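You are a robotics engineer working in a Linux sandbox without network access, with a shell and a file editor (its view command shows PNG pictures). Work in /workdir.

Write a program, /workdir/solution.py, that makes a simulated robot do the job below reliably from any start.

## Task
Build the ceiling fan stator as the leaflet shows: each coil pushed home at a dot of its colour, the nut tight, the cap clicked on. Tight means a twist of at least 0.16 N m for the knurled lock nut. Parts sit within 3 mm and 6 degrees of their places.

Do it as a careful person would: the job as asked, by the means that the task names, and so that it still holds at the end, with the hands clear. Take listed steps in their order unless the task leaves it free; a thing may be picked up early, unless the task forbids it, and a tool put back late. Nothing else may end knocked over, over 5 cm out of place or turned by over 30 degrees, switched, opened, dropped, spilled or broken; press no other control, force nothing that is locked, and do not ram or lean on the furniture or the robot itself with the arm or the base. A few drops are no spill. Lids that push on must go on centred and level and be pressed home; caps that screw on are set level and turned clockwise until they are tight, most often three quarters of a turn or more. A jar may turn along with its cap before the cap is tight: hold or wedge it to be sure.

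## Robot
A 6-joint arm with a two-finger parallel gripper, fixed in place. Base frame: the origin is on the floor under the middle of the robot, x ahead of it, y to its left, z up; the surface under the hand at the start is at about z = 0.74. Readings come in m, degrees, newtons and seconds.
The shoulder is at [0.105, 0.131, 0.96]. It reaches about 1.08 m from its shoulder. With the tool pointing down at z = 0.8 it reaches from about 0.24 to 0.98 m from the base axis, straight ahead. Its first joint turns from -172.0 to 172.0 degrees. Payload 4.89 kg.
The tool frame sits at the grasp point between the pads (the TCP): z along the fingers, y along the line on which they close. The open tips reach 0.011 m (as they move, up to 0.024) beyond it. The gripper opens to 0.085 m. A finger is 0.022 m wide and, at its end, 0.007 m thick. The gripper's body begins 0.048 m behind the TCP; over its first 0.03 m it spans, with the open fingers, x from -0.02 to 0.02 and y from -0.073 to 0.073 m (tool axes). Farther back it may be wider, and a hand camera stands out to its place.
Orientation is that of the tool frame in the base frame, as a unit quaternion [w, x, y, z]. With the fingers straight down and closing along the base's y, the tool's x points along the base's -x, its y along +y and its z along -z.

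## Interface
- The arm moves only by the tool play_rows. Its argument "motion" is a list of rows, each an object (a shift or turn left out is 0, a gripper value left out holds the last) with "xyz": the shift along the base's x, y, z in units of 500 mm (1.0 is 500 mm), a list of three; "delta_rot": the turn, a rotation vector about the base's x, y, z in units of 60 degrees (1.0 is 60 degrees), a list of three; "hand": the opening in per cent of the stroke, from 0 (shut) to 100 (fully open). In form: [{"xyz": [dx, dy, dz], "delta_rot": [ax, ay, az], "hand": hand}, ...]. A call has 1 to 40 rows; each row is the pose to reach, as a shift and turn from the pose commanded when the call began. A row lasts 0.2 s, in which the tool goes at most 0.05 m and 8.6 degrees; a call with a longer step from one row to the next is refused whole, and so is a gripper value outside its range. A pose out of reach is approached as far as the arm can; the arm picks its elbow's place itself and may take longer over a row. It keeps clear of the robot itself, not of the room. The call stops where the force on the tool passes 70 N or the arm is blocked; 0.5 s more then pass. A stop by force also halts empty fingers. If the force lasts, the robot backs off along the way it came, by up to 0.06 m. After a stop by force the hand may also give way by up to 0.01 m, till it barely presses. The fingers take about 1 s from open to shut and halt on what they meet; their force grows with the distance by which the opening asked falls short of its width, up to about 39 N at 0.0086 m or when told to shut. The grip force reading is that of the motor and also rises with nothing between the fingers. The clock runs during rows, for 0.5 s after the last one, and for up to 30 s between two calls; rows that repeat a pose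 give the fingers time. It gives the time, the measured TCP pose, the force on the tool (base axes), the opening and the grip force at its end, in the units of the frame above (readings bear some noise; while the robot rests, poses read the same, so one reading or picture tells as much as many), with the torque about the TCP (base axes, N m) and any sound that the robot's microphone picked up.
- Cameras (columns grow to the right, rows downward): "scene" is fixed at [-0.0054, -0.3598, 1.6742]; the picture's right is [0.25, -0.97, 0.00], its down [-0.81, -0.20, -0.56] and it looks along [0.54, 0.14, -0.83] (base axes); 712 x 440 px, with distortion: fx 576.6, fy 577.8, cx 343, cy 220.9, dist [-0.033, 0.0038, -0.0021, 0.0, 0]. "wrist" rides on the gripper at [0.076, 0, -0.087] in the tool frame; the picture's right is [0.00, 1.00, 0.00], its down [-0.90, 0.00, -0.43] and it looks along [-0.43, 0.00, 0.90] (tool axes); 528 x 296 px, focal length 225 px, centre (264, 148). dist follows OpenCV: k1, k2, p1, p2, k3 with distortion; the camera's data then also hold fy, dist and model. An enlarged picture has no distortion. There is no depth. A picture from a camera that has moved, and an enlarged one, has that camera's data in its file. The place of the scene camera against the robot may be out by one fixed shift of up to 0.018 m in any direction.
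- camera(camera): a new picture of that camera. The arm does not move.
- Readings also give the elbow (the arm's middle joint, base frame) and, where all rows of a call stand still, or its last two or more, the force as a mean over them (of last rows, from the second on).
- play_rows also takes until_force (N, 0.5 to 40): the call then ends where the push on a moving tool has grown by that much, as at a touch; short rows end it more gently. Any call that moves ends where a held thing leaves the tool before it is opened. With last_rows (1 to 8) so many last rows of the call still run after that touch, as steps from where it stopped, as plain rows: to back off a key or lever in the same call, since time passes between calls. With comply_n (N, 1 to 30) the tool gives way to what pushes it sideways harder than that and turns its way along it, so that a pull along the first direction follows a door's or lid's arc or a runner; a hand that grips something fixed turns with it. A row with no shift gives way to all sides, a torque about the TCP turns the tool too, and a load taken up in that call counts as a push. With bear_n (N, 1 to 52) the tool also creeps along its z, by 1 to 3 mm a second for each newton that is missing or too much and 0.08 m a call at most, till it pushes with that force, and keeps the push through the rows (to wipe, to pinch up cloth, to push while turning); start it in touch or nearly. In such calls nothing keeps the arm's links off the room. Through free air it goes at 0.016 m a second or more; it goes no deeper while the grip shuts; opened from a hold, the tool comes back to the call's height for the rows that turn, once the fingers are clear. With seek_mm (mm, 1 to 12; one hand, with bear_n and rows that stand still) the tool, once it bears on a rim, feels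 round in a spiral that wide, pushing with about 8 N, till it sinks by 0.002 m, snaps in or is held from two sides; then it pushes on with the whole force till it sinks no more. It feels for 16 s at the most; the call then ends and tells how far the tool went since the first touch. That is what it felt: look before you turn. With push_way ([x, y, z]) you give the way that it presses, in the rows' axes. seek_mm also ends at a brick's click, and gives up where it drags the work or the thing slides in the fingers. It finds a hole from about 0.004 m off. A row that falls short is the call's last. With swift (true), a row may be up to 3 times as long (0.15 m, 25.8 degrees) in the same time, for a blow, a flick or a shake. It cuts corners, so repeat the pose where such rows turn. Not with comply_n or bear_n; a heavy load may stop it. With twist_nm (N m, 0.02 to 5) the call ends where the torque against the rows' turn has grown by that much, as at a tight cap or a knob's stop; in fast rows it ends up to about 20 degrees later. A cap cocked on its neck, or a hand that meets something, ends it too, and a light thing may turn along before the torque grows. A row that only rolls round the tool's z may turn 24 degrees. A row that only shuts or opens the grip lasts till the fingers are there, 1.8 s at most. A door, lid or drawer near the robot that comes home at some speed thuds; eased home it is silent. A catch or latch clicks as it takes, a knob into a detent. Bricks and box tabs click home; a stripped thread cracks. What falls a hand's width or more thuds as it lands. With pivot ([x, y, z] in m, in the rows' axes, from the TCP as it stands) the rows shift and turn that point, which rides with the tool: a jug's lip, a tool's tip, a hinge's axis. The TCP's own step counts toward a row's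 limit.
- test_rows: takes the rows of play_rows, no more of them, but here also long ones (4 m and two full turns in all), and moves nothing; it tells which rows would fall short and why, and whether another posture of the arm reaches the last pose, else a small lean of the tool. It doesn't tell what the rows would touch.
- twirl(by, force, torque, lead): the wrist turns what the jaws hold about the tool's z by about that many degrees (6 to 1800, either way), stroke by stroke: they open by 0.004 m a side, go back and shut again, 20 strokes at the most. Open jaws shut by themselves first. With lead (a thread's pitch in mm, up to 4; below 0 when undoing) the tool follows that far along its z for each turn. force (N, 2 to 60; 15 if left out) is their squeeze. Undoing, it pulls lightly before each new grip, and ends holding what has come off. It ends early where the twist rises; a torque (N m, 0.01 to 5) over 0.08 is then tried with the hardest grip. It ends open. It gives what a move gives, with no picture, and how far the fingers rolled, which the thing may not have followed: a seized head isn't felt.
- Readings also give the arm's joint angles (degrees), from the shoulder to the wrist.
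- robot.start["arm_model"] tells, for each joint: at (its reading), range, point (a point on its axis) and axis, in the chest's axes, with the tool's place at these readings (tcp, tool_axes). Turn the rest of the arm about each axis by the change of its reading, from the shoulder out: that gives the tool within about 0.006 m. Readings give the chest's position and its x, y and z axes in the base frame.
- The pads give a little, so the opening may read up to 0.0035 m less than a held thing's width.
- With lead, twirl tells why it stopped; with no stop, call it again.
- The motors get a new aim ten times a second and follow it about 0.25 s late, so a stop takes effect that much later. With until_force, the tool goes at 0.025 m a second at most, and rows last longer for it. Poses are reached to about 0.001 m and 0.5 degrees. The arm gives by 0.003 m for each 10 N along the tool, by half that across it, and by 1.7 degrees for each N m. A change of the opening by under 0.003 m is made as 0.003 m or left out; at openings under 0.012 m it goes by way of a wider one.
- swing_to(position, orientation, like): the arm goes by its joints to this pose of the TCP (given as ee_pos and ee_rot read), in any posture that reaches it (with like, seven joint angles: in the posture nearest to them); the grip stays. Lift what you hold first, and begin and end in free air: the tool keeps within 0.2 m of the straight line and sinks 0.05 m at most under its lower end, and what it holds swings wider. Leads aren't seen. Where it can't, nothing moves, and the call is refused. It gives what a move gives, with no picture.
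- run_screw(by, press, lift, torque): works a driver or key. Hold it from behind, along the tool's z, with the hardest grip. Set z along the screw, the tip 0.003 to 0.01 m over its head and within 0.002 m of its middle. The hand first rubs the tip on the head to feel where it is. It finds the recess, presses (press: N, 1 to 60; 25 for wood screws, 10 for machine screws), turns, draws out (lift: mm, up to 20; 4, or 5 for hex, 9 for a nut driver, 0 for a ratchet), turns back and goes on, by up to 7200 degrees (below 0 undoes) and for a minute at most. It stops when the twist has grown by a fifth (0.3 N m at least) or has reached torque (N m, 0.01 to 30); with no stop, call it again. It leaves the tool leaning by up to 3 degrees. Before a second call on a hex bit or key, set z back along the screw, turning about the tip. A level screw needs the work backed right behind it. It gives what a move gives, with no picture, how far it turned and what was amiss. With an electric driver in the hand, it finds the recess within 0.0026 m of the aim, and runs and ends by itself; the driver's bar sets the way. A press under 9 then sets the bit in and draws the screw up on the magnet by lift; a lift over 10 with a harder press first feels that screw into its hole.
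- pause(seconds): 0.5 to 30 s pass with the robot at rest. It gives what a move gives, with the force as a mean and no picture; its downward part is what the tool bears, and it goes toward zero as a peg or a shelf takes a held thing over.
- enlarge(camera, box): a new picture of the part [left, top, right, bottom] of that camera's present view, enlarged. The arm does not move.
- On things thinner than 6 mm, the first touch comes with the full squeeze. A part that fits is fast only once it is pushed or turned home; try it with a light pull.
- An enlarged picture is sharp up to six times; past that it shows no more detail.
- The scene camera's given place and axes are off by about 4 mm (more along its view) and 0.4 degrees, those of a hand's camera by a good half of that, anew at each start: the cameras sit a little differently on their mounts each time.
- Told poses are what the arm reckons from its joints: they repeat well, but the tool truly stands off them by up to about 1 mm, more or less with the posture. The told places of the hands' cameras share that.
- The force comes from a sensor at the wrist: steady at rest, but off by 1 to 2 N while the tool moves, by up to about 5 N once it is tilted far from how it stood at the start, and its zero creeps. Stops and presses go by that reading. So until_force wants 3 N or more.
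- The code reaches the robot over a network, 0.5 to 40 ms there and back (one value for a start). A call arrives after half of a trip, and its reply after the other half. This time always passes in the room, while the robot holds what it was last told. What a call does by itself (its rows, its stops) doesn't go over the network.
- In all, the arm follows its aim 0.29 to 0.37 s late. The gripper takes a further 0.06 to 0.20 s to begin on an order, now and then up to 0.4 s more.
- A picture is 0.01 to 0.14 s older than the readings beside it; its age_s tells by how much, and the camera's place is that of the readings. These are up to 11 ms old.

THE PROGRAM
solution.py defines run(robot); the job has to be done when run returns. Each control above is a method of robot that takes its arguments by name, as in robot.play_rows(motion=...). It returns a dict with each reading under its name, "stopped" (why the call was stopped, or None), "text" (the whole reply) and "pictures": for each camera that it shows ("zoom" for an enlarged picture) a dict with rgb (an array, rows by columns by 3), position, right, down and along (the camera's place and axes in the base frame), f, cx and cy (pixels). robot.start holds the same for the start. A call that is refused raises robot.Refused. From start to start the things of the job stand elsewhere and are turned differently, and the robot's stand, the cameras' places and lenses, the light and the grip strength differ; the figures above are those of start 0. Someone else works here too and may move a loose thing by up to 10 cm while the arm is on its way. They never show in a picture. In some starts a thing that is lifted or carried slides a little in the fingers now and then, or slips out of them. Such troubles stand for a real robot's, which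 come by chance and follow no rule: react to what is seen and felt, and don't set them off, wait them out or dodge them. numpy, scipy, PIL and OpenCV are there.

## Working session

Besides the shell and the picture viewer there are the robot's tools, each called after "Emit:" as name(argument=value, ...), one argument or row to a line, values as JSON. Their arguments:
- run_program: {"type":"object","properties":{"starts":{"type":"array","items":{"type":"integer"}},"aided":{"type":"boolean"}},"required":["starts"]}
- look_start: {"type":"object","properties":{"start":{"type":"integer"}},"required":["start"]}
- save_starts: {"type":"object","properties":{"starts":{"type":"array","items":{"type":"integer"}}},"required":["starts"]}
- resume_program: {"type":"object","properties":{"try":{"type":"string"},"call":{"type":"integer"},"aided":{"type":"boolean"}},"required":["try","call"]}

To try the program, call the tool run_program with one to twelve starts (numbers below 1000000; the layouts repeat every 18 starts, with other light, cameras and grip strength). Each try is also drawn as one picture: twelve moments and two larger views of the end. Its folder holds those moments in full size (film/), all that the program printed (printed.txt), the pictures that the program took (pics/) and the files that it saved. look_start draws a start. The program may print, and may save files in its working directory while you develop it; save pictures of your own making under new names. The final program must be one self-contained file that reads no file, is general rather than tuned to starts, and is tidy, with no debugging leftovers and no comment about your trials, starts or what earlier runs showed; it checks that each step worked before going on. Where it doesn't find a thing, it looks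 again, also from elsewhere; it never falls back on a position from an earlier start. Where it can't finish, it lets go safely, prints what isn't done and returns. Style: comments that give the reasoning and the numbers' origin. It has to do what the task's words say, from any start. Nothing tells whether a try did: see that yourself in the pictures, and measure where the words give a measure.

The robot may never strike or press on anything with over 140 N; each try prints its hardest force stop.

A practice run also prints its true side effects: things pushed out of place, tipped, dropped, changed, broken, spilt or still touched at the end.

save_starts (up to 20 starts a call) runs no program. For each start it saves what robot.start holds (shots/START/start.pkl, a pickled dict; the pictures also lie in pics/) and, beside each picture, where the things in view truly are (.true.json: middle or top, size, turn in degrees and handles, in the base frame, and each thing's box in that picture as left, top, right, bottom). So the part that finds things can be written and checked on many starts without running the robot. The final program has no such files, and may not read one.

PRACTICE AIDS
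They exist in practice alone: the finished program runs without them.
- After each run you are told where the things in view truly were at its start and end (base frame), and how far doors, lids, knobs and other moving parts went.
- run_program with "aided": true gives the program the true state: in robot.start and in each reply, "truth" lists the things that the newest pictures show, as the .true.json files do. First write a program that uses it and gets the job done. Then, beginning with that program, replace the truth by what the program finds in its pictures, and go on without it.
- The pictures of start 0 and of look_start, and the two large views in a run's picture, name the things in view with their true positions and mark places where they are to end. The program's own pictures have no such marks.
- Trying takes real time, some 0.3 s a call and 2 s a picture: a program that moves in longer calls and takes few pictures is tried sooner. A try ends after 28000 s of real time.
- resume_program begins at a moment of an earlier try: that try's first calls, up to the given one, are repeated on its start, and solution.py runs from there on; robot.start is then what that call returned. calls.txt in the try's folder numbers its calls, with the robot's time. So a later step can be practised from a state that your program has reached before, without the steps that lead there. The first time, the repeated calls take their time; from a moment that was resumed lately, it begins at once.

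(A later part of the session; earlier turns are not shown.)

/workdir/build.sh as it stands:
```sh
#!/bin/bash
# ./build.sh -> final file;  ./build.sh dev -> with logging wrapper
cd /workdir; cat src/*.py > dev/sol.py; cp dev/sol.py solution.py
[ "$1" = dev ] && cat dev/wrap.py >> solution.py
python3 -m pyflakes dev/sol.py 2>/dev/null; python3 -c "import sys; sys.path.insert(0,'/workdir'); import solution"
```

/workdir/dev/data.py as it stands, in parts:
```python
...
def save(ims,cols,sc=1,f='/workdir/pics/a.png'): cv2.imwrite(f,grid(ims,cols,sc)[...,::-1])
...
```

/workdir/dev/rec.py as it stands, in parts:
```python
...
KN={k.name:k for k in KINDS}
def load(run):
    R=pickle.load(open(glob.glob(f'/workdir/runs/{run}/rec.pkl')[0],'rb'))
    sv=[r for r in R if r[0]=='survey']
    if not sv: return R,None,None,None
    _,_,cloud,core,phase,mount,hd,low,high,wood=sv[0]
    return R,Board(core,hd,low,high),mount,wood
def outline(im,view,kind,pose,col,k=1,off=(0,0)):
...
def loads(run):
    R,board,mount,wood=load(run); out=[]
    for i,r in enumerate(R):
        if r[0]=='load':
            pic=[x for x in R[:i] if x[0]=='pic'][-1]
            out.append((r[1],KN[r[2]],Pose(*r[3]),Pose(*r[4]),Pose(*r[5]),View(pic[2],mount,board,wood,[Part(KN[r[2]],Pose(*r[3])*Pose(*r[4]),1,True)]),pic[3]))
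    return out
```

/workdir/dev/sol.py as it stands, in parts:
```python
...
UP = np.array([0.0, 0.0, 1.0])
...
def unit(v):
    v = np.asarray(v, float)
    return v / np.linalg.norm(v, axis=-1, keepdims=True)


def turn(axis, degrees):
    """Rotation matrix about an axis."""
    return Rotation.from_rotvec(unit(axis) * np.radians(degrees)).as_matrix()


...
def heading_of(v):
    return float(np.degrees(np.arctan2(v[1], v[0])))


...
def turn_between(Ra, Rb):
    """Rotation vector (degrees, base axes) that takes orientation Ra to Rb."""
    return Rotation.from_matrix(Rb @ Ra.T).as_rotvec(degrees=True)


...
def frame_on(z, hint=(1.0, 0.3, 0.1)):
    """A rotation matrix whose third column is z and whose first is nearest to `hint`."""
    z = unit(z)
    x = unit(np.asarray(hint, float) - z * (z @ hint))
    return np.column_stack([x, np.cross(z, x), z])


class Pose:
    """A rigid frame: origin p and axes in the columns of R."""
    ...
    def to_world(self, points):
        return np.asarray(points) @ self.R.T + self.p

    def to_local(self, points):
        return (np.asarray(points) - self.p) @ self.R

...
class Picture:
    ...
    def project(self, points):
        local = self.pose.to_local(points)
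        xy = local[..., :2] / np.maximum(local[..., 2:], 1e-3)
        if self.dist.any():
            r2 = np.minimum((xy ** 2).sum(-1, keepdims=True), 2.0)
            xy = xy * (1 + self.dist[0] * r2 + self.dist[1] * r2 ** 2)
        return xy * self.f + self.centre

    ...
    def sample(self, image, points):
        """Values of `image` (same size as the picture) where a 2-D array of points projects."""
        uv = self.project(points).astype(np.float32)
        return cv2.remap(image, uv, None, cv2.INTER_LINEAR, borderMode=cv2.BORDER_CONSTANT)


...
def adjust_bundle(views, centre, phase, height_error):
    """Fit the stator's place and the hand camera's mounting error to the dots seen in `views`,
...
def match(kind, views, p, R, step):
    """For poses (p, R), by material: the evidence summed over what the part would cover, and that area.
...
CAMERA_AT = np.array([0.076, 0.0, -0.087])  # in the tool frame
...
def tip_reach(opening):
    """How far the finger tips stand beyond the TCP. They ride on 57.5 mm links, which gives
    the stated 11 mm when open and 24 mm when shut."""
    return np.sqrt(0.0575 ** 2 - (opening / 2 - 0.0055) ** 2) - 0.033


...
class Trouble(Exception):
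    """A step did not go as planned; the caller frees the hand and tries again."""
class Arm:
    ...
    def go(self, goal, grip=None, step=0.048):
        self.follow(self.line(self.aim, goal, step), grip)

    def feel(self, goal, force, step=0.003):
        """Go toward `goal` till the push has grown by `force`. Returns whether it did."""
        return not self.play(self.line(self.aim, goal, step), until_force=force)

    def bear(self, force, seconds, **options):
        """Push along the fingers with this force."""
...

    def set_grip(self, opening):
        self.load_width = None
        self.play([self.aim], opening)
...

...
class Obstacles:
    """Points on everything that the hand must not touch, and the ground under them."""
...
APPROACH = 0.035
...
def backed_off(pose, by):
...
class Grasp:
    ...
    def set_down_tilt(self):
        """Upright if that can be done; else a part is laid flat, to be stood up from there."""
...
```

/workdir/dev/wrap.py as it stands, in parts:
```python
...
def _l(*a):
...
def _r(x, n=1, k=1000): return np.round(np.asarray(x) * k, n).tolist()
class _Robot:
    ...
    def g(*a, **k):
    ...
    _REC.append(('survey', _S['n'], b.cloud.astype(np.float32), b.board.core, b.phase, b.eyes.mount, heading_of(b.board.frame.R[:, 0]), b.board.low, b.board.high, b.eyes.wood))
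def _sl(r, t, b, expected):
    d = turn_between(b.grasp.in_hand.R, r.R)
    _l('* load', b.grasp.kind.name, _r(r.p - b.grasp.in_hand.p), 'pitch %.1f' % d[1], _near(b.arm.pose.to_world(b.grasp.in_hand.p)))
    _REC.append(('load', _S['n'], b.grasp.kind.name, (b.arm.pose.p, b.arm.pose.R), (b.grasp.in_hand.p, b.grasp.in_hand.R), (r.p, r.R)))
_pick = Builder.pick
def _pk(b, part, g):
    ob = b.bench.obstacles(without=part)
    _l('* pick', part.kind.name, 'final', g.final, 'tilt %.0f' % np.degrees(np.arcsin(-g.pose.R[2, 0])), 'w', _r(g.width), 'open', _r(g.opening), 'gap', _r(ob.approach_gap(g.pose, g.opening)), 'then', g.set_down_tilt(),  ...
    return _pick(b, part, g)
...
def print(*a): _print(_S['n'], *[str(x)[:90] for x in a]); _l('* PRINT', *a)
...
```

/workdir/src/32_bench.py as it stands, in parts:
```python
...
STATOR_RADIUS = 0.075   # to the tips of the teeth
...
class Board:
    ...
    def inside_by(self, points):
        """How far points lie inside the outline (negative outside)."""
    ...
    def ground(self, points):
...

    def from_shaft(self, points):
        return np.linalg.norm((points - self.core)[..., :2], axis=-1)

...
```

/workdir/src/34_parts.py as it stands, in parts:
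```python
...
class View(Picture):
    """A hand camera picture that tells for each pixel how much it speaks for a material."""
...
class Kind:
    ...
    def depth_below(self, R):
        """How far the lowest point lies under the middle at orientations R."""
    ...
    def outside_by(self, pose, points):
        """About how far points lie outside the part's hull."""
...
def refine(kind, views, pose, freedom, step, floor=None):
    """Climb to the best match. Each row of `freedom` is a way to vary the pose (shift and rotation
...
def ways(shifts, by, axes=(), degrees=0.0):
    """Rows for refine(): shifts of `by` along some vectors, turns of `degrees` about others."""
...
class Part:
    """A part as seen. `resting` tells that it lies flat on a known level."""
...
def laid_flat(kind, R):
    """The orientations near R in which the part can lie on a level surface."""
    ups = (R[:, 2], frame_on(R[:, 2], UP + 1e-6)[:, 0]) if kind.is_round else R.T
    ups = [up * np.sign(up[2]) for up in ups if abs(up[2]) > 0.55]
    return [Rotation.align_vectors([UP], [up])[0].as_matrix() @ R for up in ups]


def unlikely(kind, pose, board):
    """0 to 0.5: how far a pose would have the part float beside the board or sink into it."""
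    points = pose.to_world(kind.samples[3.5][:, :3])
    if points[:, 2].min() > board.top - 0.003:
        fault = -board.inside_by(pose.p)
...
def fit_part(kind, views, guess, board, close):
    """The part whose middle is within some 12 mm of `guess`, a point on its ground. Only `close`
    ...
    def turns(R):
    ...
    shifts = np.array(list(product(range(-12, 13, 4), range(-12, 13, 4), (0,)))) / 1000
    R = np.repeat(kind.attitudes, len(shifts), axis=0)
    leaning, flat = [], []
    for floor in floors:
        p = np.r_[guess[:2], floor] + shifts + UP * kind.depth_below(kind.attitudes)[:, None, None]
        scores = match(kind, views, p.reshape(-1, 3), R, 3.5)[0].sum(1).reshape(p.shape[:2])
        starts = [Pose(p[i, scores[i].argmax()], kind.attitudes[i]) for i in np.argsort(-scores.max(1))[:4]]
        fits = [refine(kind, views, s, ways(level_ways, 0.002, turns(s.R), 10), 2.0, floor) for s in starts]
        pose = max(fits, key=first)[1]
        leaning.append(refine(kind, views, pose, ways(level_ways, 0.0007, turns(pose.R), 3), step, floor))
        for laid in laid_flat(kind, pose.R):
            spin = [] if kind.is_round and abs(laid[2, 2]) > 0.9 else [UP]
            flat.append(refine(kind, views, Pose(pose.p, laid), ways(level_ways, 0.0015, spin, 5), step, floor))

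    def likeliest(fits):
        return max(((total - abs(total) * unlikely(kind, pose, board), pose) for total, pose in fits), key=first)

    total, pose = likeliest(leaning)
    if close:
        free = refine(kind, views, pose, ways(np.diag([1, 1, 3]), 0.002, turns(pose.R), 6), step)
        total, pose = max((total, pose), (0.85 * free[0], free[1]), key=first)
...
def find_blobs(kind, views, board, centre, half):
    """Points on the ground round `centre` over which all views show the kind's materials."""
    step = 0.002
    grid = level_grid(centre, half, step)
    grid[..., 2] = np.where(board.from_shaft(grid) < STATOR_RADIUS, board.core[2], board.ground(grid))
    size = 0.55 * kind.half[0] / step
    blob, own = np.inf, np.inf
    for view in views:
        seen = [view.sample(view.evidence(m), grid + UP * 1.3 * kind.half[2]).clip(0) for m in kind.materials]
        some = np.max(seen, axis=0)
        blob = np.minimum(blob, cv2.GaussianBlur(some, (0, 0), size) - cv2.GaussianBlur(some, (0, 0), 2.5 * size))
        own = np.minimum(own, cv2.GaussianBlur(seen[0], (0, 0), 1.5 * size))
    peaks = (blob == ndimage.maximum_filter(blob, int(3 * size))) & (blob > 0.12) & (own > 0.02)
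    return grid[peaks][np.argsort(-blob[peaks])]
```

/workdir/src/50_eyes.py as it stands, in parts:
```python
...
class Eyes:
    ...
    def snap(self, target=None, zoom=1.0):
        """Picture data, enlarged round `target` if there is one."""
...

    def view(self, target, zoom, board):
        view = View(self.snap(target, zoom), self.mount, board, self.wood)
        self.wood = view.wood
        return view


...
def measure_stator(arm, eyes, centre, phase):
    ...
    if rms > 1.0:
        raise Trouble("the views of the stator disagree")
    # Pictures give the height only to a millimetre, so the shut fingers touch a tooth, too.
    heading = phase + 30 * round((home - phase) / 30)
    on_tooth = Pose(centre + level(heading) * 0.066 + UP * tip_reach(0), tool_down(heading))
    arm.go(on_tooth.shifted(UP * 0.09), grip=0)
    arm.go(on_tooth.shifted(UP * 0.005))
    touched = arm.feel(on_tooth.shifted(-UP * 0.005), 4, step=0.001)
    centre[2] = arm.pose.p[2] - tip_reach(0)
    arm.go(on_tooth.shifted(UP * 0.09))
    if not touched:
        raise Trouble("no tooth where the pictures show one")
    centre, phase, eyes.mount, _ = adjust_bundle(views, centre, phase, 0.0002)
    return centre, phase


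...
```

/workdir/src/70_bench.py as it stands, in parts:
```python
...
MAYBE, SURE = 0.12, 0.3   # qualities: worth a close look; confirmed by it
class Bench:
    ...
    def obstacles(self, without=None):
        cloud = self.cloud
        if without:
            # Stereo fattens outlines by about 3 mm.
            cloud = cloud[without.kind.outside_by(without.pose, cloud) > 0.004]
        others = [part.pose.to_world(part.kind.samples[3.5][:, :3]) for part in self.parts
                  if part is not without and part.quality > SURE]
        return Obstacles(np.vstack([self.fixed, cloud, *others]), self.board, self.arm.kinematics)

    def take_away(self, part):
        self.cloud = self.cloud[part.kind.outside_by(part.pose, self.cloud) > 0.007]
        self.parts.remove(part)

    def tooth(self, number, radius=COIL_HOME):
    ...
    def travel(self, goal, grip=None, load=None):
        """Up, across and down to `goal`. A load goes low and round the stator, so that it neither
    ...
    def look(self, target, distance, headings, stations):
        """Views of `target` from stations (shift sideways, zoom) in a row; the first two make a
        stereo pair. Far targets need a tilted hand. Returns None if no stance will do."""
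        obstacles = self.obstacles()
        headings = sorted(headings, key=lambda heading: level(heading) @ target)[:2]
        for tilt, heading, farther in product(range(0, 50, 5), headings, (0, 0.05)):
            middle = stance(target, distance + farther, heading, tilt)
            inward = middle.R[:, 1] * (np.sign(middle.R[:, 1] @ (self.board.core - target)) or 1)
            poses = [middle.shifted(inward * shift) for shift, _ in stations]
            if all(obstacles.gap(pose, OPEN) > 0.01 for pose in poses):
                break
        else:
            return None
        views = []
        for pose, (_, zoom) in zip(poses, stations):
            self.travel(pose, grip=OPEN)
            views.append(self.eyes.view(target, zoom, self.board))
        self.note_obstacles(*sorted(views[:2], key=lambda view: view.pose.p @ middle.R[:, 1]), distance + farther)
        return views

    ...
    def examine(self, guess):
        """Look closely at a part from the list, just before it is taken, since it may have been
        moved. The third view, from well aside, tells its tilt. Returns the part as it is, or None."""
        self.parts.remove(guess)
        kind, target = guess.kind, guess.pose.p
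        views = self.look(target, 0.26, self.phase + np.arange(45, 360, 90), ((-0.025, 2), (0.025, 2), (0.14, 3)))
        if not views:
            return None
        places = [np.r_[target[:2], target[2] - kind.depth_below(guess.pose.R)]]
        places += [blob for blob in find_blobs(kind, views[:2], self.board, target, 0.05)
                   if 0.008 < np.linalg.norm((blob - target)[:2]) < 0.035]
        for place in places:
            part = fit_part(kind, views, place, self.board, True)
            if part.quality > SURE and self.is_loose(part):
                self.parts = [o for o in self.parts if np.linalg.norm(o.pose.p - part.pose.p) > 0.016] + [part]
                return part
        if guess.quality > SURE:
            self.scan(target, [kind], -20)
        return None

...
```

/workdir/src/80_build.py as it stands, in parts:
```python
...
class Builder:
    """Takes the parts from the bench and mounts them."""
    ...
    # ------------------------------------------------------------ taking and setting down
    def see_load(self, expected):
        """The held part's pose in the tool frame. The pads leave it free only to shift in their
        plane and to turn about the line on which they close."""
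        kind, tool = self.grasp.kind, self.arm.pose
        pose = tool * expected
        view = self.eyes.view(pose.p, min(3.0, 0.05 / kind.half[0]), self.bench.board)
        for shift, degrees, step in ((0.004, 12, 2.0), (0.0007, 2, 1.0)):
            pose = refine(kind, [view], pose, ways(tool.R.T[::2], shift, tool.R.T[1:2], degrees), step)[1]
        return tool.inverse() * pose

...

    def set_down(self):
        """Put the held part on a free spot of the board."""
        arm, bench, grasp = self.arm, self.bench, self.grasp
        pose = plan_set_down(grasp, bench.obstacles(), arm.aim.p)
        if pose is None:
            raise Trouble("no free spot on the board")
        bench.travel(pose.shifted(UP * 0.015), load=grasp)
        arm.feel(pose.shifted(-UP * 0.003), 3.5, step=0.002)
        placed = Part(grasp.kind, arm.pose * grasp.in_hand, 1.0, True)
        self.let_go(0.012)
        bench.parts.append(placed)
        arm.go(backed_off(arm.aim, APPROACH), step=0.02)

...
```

View /workdir/pics/a.png

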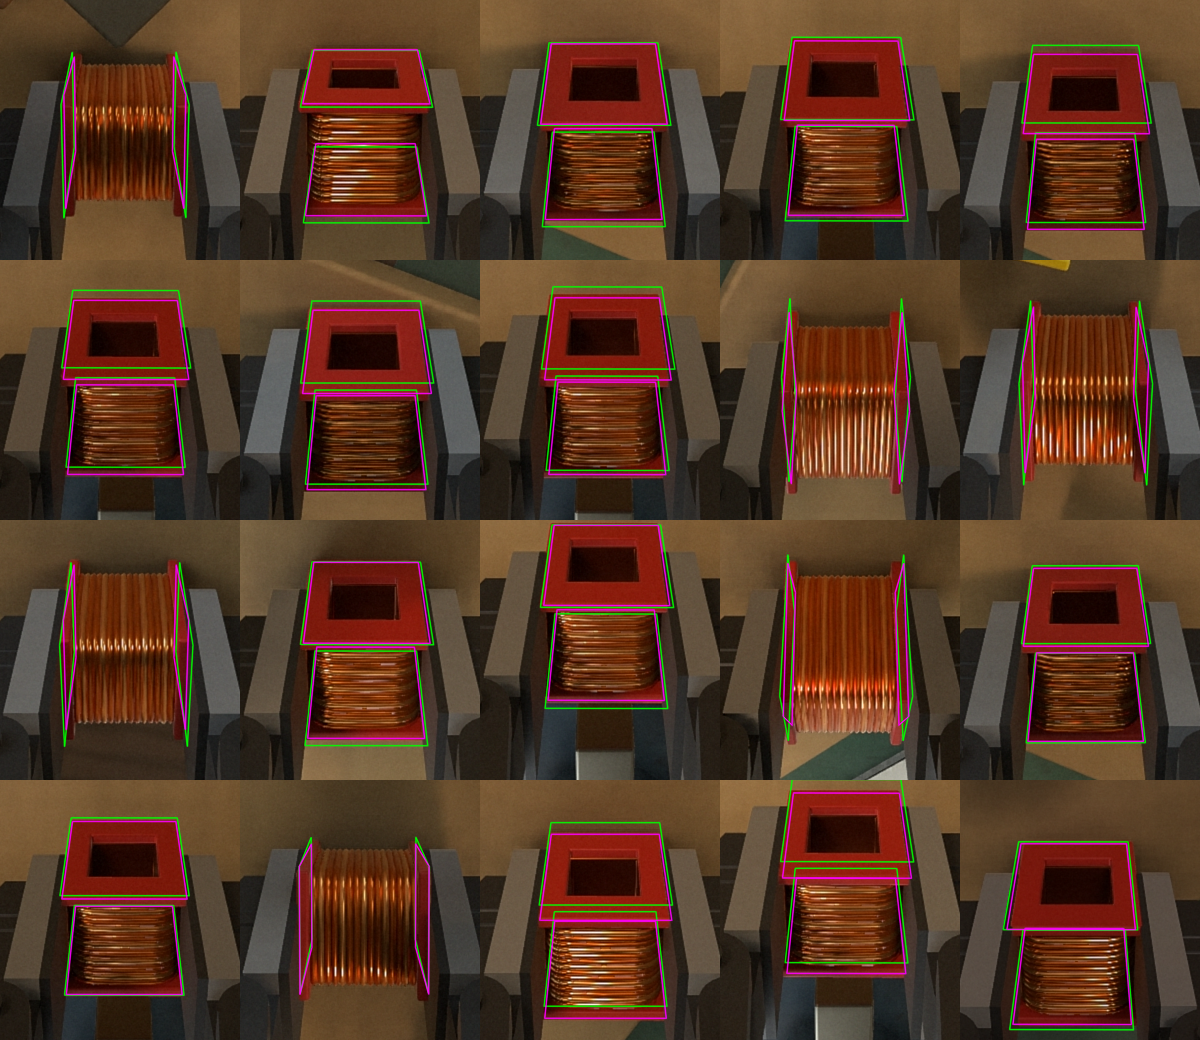

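```bash
cd /workdir && grep -n -A12 '^#94 ' runs/013_start2/log.txt | cut -c1-250; cat > /tmp/a.py <<'E'
import sys; sys.path.insert(0,'/workdir/dev')
from rec import *
ims=[]
for run,sel in (('013_start1',(113,292,118)),('013_start2',(49,114,54))):
    for n,kind,tool,exp,fit,view,truth in loads(run):
        if n not in sel: continue
        pose=tool*exp
        T=min(truth,key=lambda t:np.linalg.norm(np.array(t['centre'])-pose.p)); print(T)
        R=tool.R@np.diag([1,-1,-1]); c=np.array(T['centre'])
        # rectified near face at x=+11 and top face z=+14
        s=np.arange(-16,16.01,.1)/1000
        a,b=np.meshgrid(s,-s)
        face=c+R[:,0]*.011+a[...,None]*R[:,1]+b[...,None]*R[:,2]
        top=c+R[:,2]*.014+a[...,None]*R[:,1]-b[...,None]*R[:,0]
        for P in (face,top):
            im=view.sample(view.rgb,P).copy(); im=np.clip(im*1.5,0,255).astype(np.uint8)
            for k in (50,270): im[::6,k]=(0,255,0)
            for k in ((20,300) if P is face else (50,270)): im[k,::6]=(0,255,0)
            ims.append(im)
save(ims,4)
E
python3 /tmp/a.py
```

```text
128:#94 145.5 play_ 6  [0.8621, -0.0608, 0.8134] [0.3, -0.4, 0.2] 0.0 0.034 0.1 
129-#95 147.6 play_ 7 {'until_force': 5} [0.8627, -0.0428, 0.7838] [0.2, -0.6, -0.1] -0.02 0.034 0.0 
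130-#96 149.0 play_ 1  [0.8627, -0.0429, 0.7838] [-0.4, -0.8, 0.1] -0.05 0.0221 34.8 
131-#97 enlarge
132-* load red coil [-5.6, 0.0, 9.7] pitch -6.9 [('red coil', [0.1, 0.1, 1.9], 178.0, 0)]
133-#98 150.4 play_ 4  [0.8624, -0.0607, 0.8138] [0.1, 0.3, -0.1] -0.02 0.0 19.2 ['stopped in row 4: the held thing left the tool; the commanded pose is now the measured one']
134-* PRINT again: the part slipped out of the fingers
135-#99 152.6 play_ 8  [0.8623, -0.0606, 0.927] [-0.2, -0.8, -0.5] -0.04 0.0 26.5 
136-#100 155.7 play_ 12  [0.8728, -0.0328, 1.0172] [-0.7, 0.0, 0.1] -0.02 0.0853 0.0 
137-#101 enlarge
138-#102 157.2 play_ 4  [0.8476, -0.0867, 1.0176] [-0.1, 0.0, 0.1] 0.0 0.0853 0.0 
139-#103 enlarge
140-#104 160.4 play_ 6  [0.8824, -0.017, 0.9332] [-0.5, -0.5, -0.1] 0.0 0.0853 0.1 
{'name': 'red coil', 'centre': [0.74, -0.213, 0.766], 'size': [0.022, 0.022, 0.028], 'yaw': -16.0, 'tilt': 0, 'foot_top_z': [0.752, 0.78]}
{'name': 'red coil', 'centre': [0.667, -0.167, 0.809], 'size': [0.022, 0.022, 0.028], 'yaw': -135.0, 'tilt': 0, 'foot_top_z': [0.795, 0.823]}
{'name': 'red coil', 'centre': [0.581, -0.392, 0.766], 'size': [0.022, 0.022, 0.028], 'yaw': -124.0, 'tilt': 0, 'foot_top_z': [0.752, 0.78]}
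{'name': 'red coil', 'centre': [0.902, -0.157, 0.766], 'size': [0.022, 0.022, 0.028], 'yaw': 105.0, 'tilt': 0, 'foot_top_z': [0.752, 0.78]}
{'name': 'red coil', 'centre': [0.774, -0.131, 0.809], 'size': [0.022, 0.022, 0.028], 'yaw': 45.0, 'tilt': 0, 'foot_top_z': [0.795, 0.823]}
{'name': 'red coil', 'centre': [0.865, -0.043, 0.766], 'size': [0.022, 0.022, 0.028], 'yaw': 174.0, 'tilt': 0, 'foot_top_z': [0.752, 0.78]}
```

View /workdir/pics/a.png

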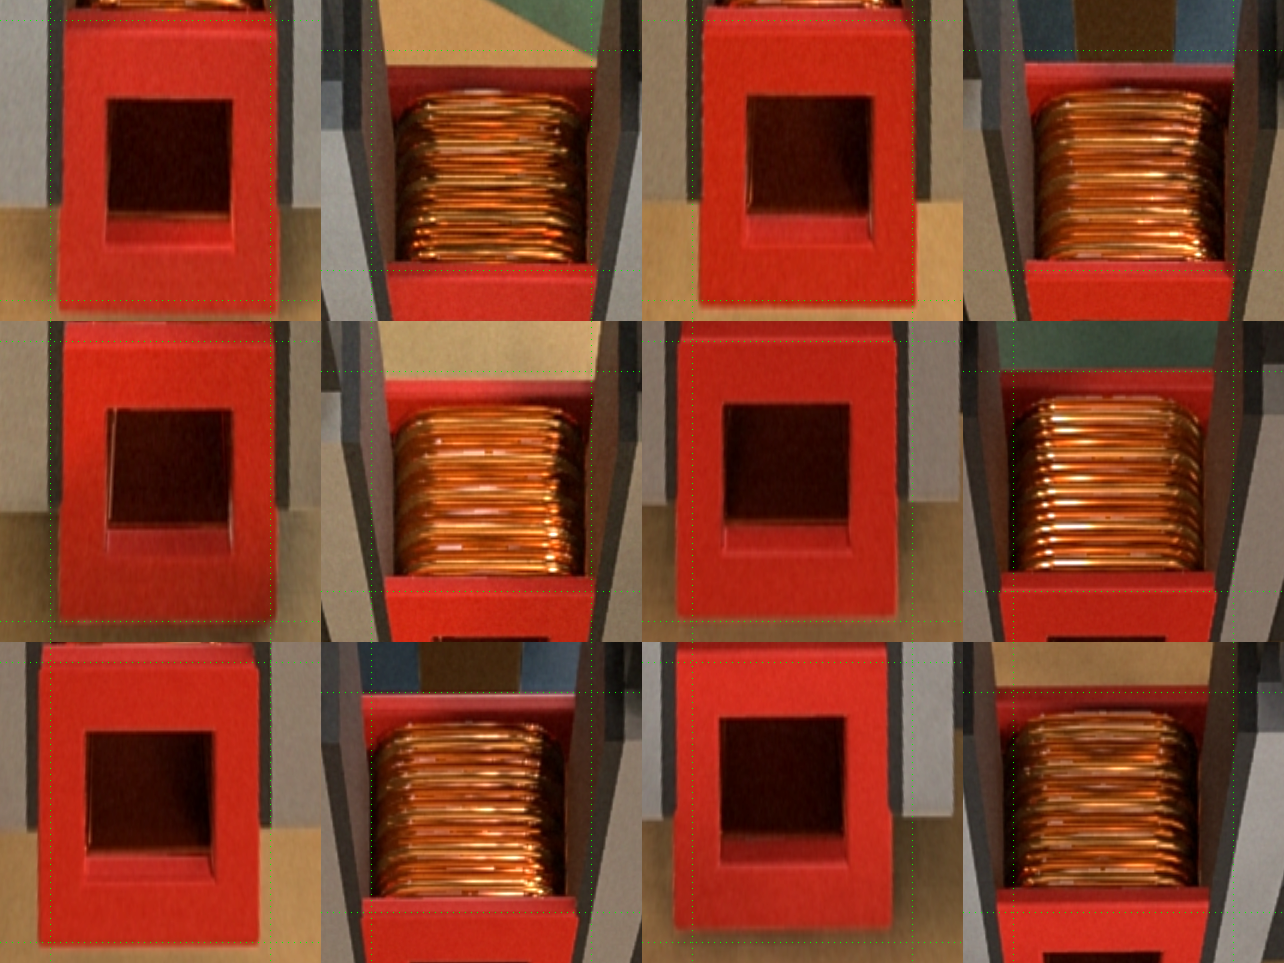

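```bash
cd /workdir && python3 - <<'E'
p='src/50_eyes.py'; s=open(p).read()
s=s.replace('''    def view(self, target, zoom, board):
        view = View(self.snap(target, zoom), self.mount, board, self.wood)''','''    def view(self, target, zoom, board, parts):
        view = View(self.snap(target, zoom), self.mount, board, self.wood, parts)''')
open(p,'w').write(s)
p='src/70_bench.py'; s=open(p).read()
s=s.replace('''        cloud = self.cloud
        if without:
            # Stereo fattens outlines by about 3 mm.
            cloud = cloud[without.kind.outside_by(without.pose, cloud) > 0.004]
        others = [part.pose.to_world(part.kind.samples[3.5][:, :3]) for part in self.parts
                  if part is not without and part.quality > SURE]
        return Obstacles(np.vstack([self.fixed, cloud, *others]), self.board, self.arm.kinematics)

    def take_away(self, part):
        self.cloud = self.cloud[part.kind.outside_by(part.pose, self.cloud) > 0.007]
        self.parts.remove(part)
''','''        """Known parts count with their true shape, everything else as stereo shows it."""
        cloud, shapes = self.cloud, []
        for part in self.parts:
            if part.quality >= SURE:
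                cloud = self.apart_from(part, cloud)
                shapes += [part.pose.to_world(part.kind.samples[3.5][:, :3])] * (part is not without)
        return Obstacles(np.vstack([self.fixed, cloud, *shapes]), self.board, self.arm.kinematics)

    def apart_from(self, part, cloud):
        """Stereo fattens outlines by up to 10 mm. Beside the board, such points may also belong to
        the things that a part has rolled against, so fewer are dropped there."""
        return cloud[part.kind.outside_by(part.pose, cloud) > np.where(self.board.inside_by(cloud) > -0.005, 0.011, 0.005)]

    def take_away(self, part):
        self.cloud = self.apart_from(part, self.cloud)
        self.parts.remove(part)
''')
s=s.replace('''views.append(self.eyes.view(target, zoom, self.board))''','''views.append(self.eyes.view(target, zoom, self.board, self.parts))''')
s=s.replace('''        self.parts.remove(guess)
        kind, target = guess.kind, guess.pose.p
        views = self.look(target, 0.26, self.phase + np.arange(45, 360, 90), ((-0.025, 2), (0.025, 2), (0.14, 3)))
        if not views:
            return None
        places = [np.r_[target[:2], target[2] - kind.depth_below(guess.pose.R)]]
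''','''        kind, target = guess.kind, guess.pose.p
        views = self.look(target, 0.26, self.phase + np.arange(45, 360, 90), ((-0.025, 2), (0.025, 2), (0.14, 3)))
        self.parts.remove(guess)
        if not views:
            return None
        places = [np.r_[target[:2], self.board.support(target)]]
''')
open(p,'w').write(s)
p='src/32_bench.py'; s=open(p).read()
s=s.replace('''    def from_shaft(self''','''    def support(self, points):
        """What a part that falls there comes to lie on: the ground or the stator."""
        return np.where(self.from_shaft(points) < STATOR_RADIUS, self.core[2], self.ground(points))

    def from_shaft(self''')
open(p,'w').write(s)
p='src/34_parts.py'; s=open(p).read()
s=s.replace('''np.where(board.from_shaft(grid) < STATOR_RADIUS, board.core[2], board.ground(grid))''','''board.support(grid)''')
open(p,'w').write(s)
p='src/80_build.py'; s=open(p).read()
a=s.index('    def see_load'); b=s.index('    def set_down(self)')
s=s[:a]+'''    def see_load(self):
        """How far the held part is off its expected place in the hand, and how far it is turned
        (degrees) about the line on which the fingers close. One picture tells a shift only across
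        the line of sight; that direction (tool axes) is returned too."""
        grasp, tool = self.grasp, self.arm.pose
        part = Part(grasp.kind, tool * grasp.in_hand, 1.0, False)
        view = self.eyes.view(part.pose.p, min(3.0, 0.05 / grasp.kind.half[0]), self.bench.board, [part])
        pose = part.pose
        for shift, degrees, step in ((0.004, 12, 2.0), (0.0007, 2, 1.0)):
            pose = refine(grasp.kind, [view], pose, ways(tool.R.T[::2], shift, tool.R.T[1:2], degrees), step)[1]
        across = unit(np.cross((0, 1, 0), grasp.in_hand.p - CAMERA_AT))
        return (pose.p - part.pose.p) @ tool.R @ across, turn_between(part.pose.R, pose.R) @ tool.R[:, 1], across

    def pick(self, part, grasp):
        arm = self.arm
        above = backed_off(grasp.pose, APPROACH)
        self.bench.travel(above, grip=grasp.opening)
        if arm.feel(grasp.pose, 5, step=0.005) and np.linalg.norm(arm.pose.p - grasp.pose.p) > 0.001:
            self.failed_grasps.append(grasp.pose)
            arm.go(above)
            raise Trouble("a finger met something on its way down")
        # The pads give, so the opening reads up to 3.5 mm less than the width.
        if not -0.0035 < arm.set_grip(0) - grasp.width < 0.0015:
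            self.failed_grasps.append(grasp.pose)
            arm.set_grip(max(grasp.opening, arm.opening + 0.004))
            arm.go(above)
            raise Trouble("the fingers did not close on the " + part.kind.name)
        self.bench.take_away(part)
        self.grasp, arm.load_width = grasp, arm.opening
        if grasp.final:
            self.first_sight = self.see_load()
        arm.go(above, step=0.02)

    def check_load(self):
        """Make sure that the part sits in the fingers as it did when they closed. Comparing two
        fits cancels the bias that each has; they repeat to 0.6 mm and 2 degrees."""
        shift, pitch, across = self.see_load()
        shift, pitch = shift - self.first_sight[0], pitch - self.first_sight[1]
        if abs(shift) > 0.001 or abs(pitch) > 4:
            # What slides, slides down.
            held = self.grasp.in_hand
            self.grasp.in_hand = Pose(held.p + (0, 0, np.clip(shift / across[2], 0, 0.012)), held.R)
            raise Trouble("the " + self.grasp.kind.name + " slid in the fingers")

'''+s[b:]
open(p,'w').write(s)
p='dev/wrap.py'; s=open(p).read()
a=s.index('def _sl('); b=s.index('_pick = Builder.pick')
s=s[:a]+'''def _sl(r, t, b):
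    P = b.arm.pose; T = [t for t in _S['truth'] if np.linalg.norm(np.array(t['centre']) - P.to_world(b.grasp.in_hand.p)) < .02 and 'core' not in t['name']]
    _l('* load', b.grasp.kind.name, _r(r[0], 2), 'pitch %.1f' % r[1], [(_r(P.to_local(t['centre']) - b.grasp.in_hand.p), t['tilt']) for t in T[:1]])
    _REC.append(('load', _S['n'], b.grasp.kind.name, (P.p, P.R), (b.grasp.in_hand.p, b.grasp.in_hand.R), (b.grasp.in_hand.p + r[0] * r[2], turn([0, 1, 0], r[1]) @ b.grasp.in_hand.R)))
'''+s[b:]
s=s.replace("'then', g.set_down_tilt()","'then %.0f' % g.set_down_tilt()")
open(p,'w').write(s)
E
./build.sh dev
cat > /tmp/a.py <<'E'
import sys; sys.path.insert(0,'/workdir/dev')
from rec import *
for run in ('013_start1','013_start2'):
  R,board,mount,wood=load(run)
  ex=[i for i,r in enumerate(R) if r[0]=='examine']
  for i in ex:
    r=R[i]
    pics=[x for x in R[:i] if x[0]=='pic']
    pics=pics[-3:] if r[4] else pics[-5:-2]
    truth=pics[0][3]
    parts=[Part(KN[t['name']],Pose(t['centre'],turn(UP,t['yaw'])),1,True) for t in truth if t['name'] in KN]
    v=[View(p[2],mount,board,wood,parts) for p in pics]
    part=fit_part(KN[r[2]],v,np.r_[r[3][:2],board.support(r[3])],board,True)
    T=min(truth,key=lambda t:np.linalg.norm(np.array(t['centre'])-part.pose.p))
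    print(r[1],'old %.2f'%(r[4][2] if r[4] else 0),'new %.2f'%part.quality,np.round((part.pose.p-T['centre'])*1000,1),part.upright,T['tilt'],'%.1f'%((heading_of(part.pose.R[:,0])-T['yaw']+90)%180-90))
E
python3 /tmp/a.py
```

```text
45 old 0.41 new 0.65 [-0.8 -0.2 -0.1] True 0 -0.3
62 old 0.00 new -1.80 [ 86.5 -79.9  -3.1] False 0 -42.5
68 old 0.35 new 0.55 [-0.5 -0.5 -0.1] True 0 -0.2
88 old 0.42 new 0.68 [-0.6 -0.1 -0.1] True 0 0.4
108 old 0.40 new 0.67 [-0.8 -0.1 -0.1] True 0 -0.5
130 old 0.40 new 0.66 [-0.9 -0.3 -0.1] True 0 -0.1
153 old 0.55 new 0.68 [-0.8 -0.2 -0.1] True 0 -0.3
176 old 0.54 new 0.64 [-0.8 -1.3  2.9] True 90 2.0
189 old 0.56 new 0.70 [-0.   0.5 -0.1] False 90 0.0
212 old 0.00 new 0.64 [-0.5 -0.1 -0.1] True 0 0.7
222 old 0.00 new 0.64 [-0.4 -0.2 -0.1] True 0 0.4
232 old 0.00 new 0.64 [-0.5 -0.1 -0.1] True 0 0.5
242 old 0.00 new 0.64 [-0.5 -0.4 -0.1] True 0 0.6
248 old 0.30 new 0.65 [-0.4 -0.1 -0.1] True 0 0.3
268 old 0.44 new 0.63 [-0.5  0.7 -0.1] True 0 0.3
287 old 0.46 new 0.65 [-0.4  0.4 -0.1] True 0 0.4
309 old 0.49 new 0.66 [-0.7  0.1 -0.1] True 0 -0.3
329 old 0.44 new 0.66 [-0.1  0.1 -0.1] True 0 -0.5
351 old 0.42 new 0.45 [-0.2  1.4 -3.1] False 0 2.9
370 old 0.47 new 0.66 [-1.   0.5 -0.1] True 0 0.0
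44 old 0.37 new 0.62 [0.9 0.9 1.4] True 0 0.2
69 old 0.35 new 0.60 [-0.2  0.5  1.4] True 0 0.3
86 old 0.00 new -1.80 [ 27.6 -19.3  35.1] False 0 53.0
92 old 0.33 new 0.64 [-0.1  0.4  1.4] True 0 -0.1
109 old 0.33 new 0.64 [0.2 0.9 1.4] True 0 -0.2
131 old 0.40 new 0.59 [0.7 0.4 1.4] True 0 -0.4
154 old 0.40 new 0.58 [1.  0.3 1.4] True 0 -0.4
173 old 0.43 new 0.57 [0.8 0.  1.4] True 0 -0.7
196 old 0.38 new 0.53 [1.1 0.4 1.4] True 0 -0.6
219 old 0.35 new 0.53 [ 0.3 -0.1  1.4] True 0 0.5
238 old 0.45 new 0.61 [0.7 0.1 1.4] True 0 -0.3
261 old 0.37 new 0.52 [ 1.3 -0.4  1.4] True 0 -1.1
280 old 0.38 new 0.55 [ 0.8 -0.1  1.4] True 0 -0.8
```

```bash
cd /workdir && head -22 runs/013_start2/log.txt | cut -c1-250; sed -n 9,16p runs/013_start1/log.txt | cut -c1-250;  cat > /tmp/a.py <<'E'
import sys; sys.path.insert(0,'/workdir/dev')
from rec import *
ims=[]
for run in ('013_start1',):
  R,board,mount,wood=load(run)
  ex=[i for i,r in enumerate(R) if r[0]=='examine' and r[1] in (176,189,351)]
  for i in ex:
    r=R[i]
    pics=[x for x in R[:i] if x[0]=='pic']
    pics=pics[-3:] if r[4] else pics[-5:-2]
    truth=pics[0][3]
    parts=[Part(KN[t['name']],Pose(t['centre'],turn(UP,t['yaw'])),1,True) for t in truth if t['name'] in KN]
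    v=[View(p[2],mount,board,wood,parts) for p in pics]
    kind=KN[r[2]]
    part=fit_part(kind,v,np.r_[r[3][:2],board.support(r[3])],board,True)
    alt=refine(kind,v,Pose(part.pose.p,part.pose.R@turn([1,0,0],90)),ways(np.eye(3)[:2],.0015,[UP],5),1.0,board.top)
    print(r[1],r[3],part.pose.p,match(kind,v,part.pose.p[None],part.pose.R[None],1.0)[0].sum(),alt[0],alt[1].p)
    for w in v:
        u,vv=np.rint(w.project(part.pose.p)).astype(int); o=np.array([u-60,vv-60])
        im=cv2.resize(w.rgb[o[1]:o[1]+120,o[0]:o[0]+120],None,fx=2.5,fy=2.5,interpolation=cv2.INTER_CUBIC)
        outline(im,w,kind,part.pose,(255,0,255),2.5,o); outline(im,w,kind,alt[1],(0,255,0),2.5,o); ims.append(im)
save(ims,3)
E
python3 /tmp/a.py
```

```text
#1 3.4 play_ 12  [0.6868, -0.1998, 1.0404] [-0.3, -0.2, 0.1] 0.0 0.0853 0.1 
#2 enlarge
#3 6.0 play_ 10  [0.7358, -0.2112, 0.914] [-0.9, -0.5, 0.4] -0.01 0.0853 0.0 
#4 enlarge
#5 7.9 play_ 6  [0.6457, -0.1902, 0.9707] [0.2, -1.5, 0.0] 0.06 0.0853 0.1 
#6 enlarge
#7 10.8 play_ 11  [0.7109, -0.229, 0.9622] [-0.6, -0.5, -0.4] -0.02 0.0853 0.0 
#8 enlarge
#9 13.4 play_ 10  [0.6369, -0.1879, 0.9314] [0.1, -0.8, 0.6] 0.01 0.0 25.3 
#10 14.9 play_ 4  [0.637, -0.1879, 0.8468] [-0.7, -1.1, 0.7] 0.0 0.0 25.2 
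#11 17.2 play_ 10 {'until_force': 4} [0.6369, -0.1879, 0.8409] [-0.5, -0.6, 0.7] 0.0 0.0 24.5 ['stopped in row 9: the force on the tool changed by as much as was asked; the commanded pose now lies on the ro']
#12 18.7 play_ 4  [0.6368, -0.1877, 0.9315] [0.1, -0.8, -0.6] -0.01 0.0 25.4 
* stator [700.9, -204.7, 817.1] 45.31 [2.27, -4.37, -0.28, -0.87, -6.0, 1.33]
#13 20.9 play_ 8  [0.6813, -0.1858, 1.1785] [-0.6, -0.2, -1.3] 0.01 0.0853 0.0 
#14 camera
#15 23.8 play_ 10  [0.3994, -0.3295, 1.0169] [-1.0, 0.2, -0.1] 0.0 0.0853 0.0 
#16 enlarge
#17 25.2 play_ 4  [0.4247, -0.2755, 1.0175] [-1.0, -0.6, -0.3] 0.02 0.0853 0.0 
#18 enlarge
#19 28.5 play_ 7  [0.5419, -0.4705, 1.0172] [0.1, 0.2, -0.7] 0.0 0.0853 0.0 
#20 enlarge
#21 29.9 play_ 4  [0.5669, -0.4164, 1.0171] [-0.1, -0.6, 0.6] -0.01 0.0853 0.1 
#9 12.9 play_ 11  [0.5297, -0.2232, 0.9303] [0.4, -0.2, 0.5] 0.01 0.0 23.5 
#10 14.3 play_ 4  [0.5295, -0.2232, 0.8449] [0.3, -0.3, 0.4] 0.01 0.0 23.3 
#11 16.5 play_ 10 {'until_force': 4} [0.5296, -0.2232, 0.84] [0.0, -0.2, 0.8] -0.01 0.0 23.7 ['stopped in row 8: the force on the tool changed by as much as was asked; the commanded pose now lies on the ro']
#12 17.9 play_ 4  [0.5302, -0.223, 0.9293] [0.2, -0.1, -0.2] -0.02 0.0 23.3 
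#13 19.1 play_ 3  [0.5302, -0.223, 0.9291] [0.3, -0.1, -0.1] -0.02 0.0 22.7 
* stator [593.6, -240.5, 815.6] 44.98 [-0.89, 0.07, -1.34, -2.21, 1.5, -0.72]
#14 21.4 play_ 8  [0.5744, -0.221, 1.1769] [-0.1, -0.5, 0.3] 0.0 0.0853 0.1 
#15 camera
176 [ 0.53735076 -0.1168765   0.76257745] [ 0.51020412 -0.13130161  0.76586831] 22182.121 27309.451 [ 0.51117019 -0.12980119  0.76286831]
189 [ 0.51075294 -0.13027082  0.76249798] [ 0.51098089 -0.13047525  0.76286831] 24972.164 19801.092 [ 0.50944523 -0.13243653  0.76586831]
351 [ 0.73854207 -0.21268413  0.76250516] [ 0.71079908 -0.20056297  0.76286831] 18370.377 23777.234 [ 0.71003226 -0.20195388  0.76586831]
```

View /workdir/pics/a.png

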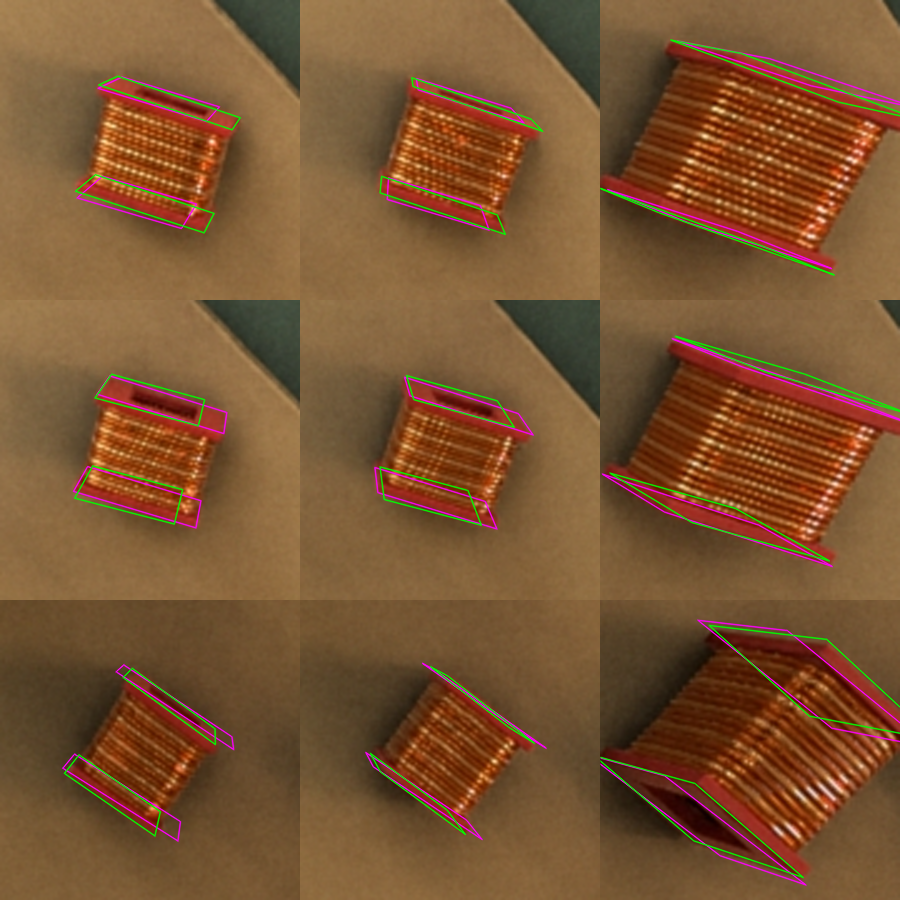

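```bash
cd /workdir && sed -n '/^#46 /,/MOUNTED/p' runs/013_start2/log.txt | cut -c1-260; python3 - <<'E'
p='src/34_parts.py'; s=open(p).read()
s=s.replace('''    ups = (R[:, 2], frame_on(R[:, 2], UP + 1e-6)[:, 0]) if kind.is_round else R.T
    ups = [up * np.sign(up[2]) for up in ups if abs(up[2]) > 0.55]
    return [Rotation.align_vectors([UP], [up])[0].as_matrix() @ R for up in ups]
''','''    ups = (R[:, 2], frame_on(R[:, 2], UP + 1e-6)[:, 0]) if kind.is_round else R.T
    ups = [up * np.sign(up[2]) for up in ups if abs(up[2]) > 0.55]
    return [Rotation.align_vectors([UP], [up])[0].as_matrix() @ R for up in ups]


def look_alikes(kind, R):
    """A coil that is rolled by a quarter turn about its hole looks much the same."""
    return [R] if kind.is_round else [R, R @ turn((1, 0, 0), 90)]
''')
s=s.replace('''        pose = max(fits, key=first)[1]
        leaning.append(refine(kind, views, pose, ways(level_ways, 0.0007, turns(pose.R), 3), step, floor))
        for laid in laid_flat(kind, pose.R):
''','''        pose = max(fits, key=first)[1]
        for R1 in look_alikes(kind, pose.R):
            leaning.append(refine(kind, views, Pose(pose.p, R1), ways(level_ways, 0.001, turns(R1), 4), step, floor))
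        for laid in (R1 for R0 in laid_flat(kind, pose.R) for R1 in look_alikes(kind, R0)):
''')
open(p,'w').write(s)
p='src/50_eyes.py'; s=open(p).read()
s=s.replace('''    centre[2] = arm.pose.p[2] - tip_reach(0)
''','''    arm.bear(5, 1.2)
    centre[2] = arm.pose.p[2] - tip_reach(0)
''')
s=s.replace("adjust_bundle(views, centre, phase, 0.0002)","adjust_bundle(views, centre, phase, 0.00005)")
open(p,'w').write(s)
E
./build.sh dev
```

```text
#46 73.2 play_ 6  [0.9026, -0.1562, 0.8204] [-0.4, -0.8, 1.0] -0.01 0.0343 0.1 
#47 75.3 play_ 7 {'until_force': 5} [0.9025, -0.1562, 0.7858] [-0.3, 0.1, 0.4] 0.0 0.0343 0.0 
#48 76.5 play_ 1  [0.9025, -0.1562, 0.7859] [0.0, 0.2, 0.6] 0.0 0.0221 35.0 
#49 enlarge
* load red coil [-38.1, 0.0, 32.1] pitch -36.7 [('red coil', [0.4, 0.8, 1.7], 105.0, 0)]
#50 78.0 play_ 4  [0.9024, -0.1558, 0.8208] [-0.4, -0.8, -0.9] -0.01 0.0221 35.4 
#51 79.3 play_ 3  [0.9022, -0.156, 0.8287] [-0.4, -1.0, -0.2] -0.02 0.0221 34.5 
#52 81.9 play_ 10  [0.7747, -0.1307, 0.8293] [0.3, -0.2, 0.6] 0.0 0.0221 34.7 
#53 83.1 play_ 3  [0.7748, -0.1307, 0.8293] [0.3, -0.4, 0.2] 0.0 0.0221 34.5 
#54 enlarge
* load red coil [-38.3, 0.0, 33.3] pitch -37.1 [('red coil', [0.9, 0.3, 2.1], 45.0, 0)]
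#55 84.4 play_ 3  [0.7641, -0.1409, 0.8289] [0.5, -0.3, 0.0] 0.01 0.0221 34.9 
#56 86.5 play_ 7 {'until_force': 6} [0.7506, -0.1547, 0.8282] [-0.1, -0.3, -0.5] -0.01 0.0221 35.1 
#57 88.2 play_ 1  [0.7506, -0.1546, 0.8282] [-0.4, -0.3, 0.0] 0.0 0.0269 0.1 
#58 89.8 play_ 5  [0.7707, -0.1346, 0.8286] [-1.1, -1.1, 0.0] 0.0 0.0269 0.0 
#59 91.5 play_ 3  [0.7707, -0.1345, 0.8285] [-1.0, -1.0, -0.4] 0.0 0.016 0.1 
#60 94.8 play_ 13 {'until_force': 14} [0.7575, -0.1475, 0.8286] [1.2, 1.4, 1.0] -0.01 0.016 0.0 ['stopped in row 13: the force on the tool changed by as much as was asked; the commanded pose now lies on the r']
#61 96.3 play_ 4  [0.7702, -0.1345, 0.828] [-0.6, -1.5, 0.5] -0.01 0.016 0.0 
#62 97.5 play_ 3  [0.7713, -0.1344, 0.8289] [-0.6, -0.6, 0.2] -0.02 0.016 0.0 
* MOUNTED 0 [0.0, 0.0]
```

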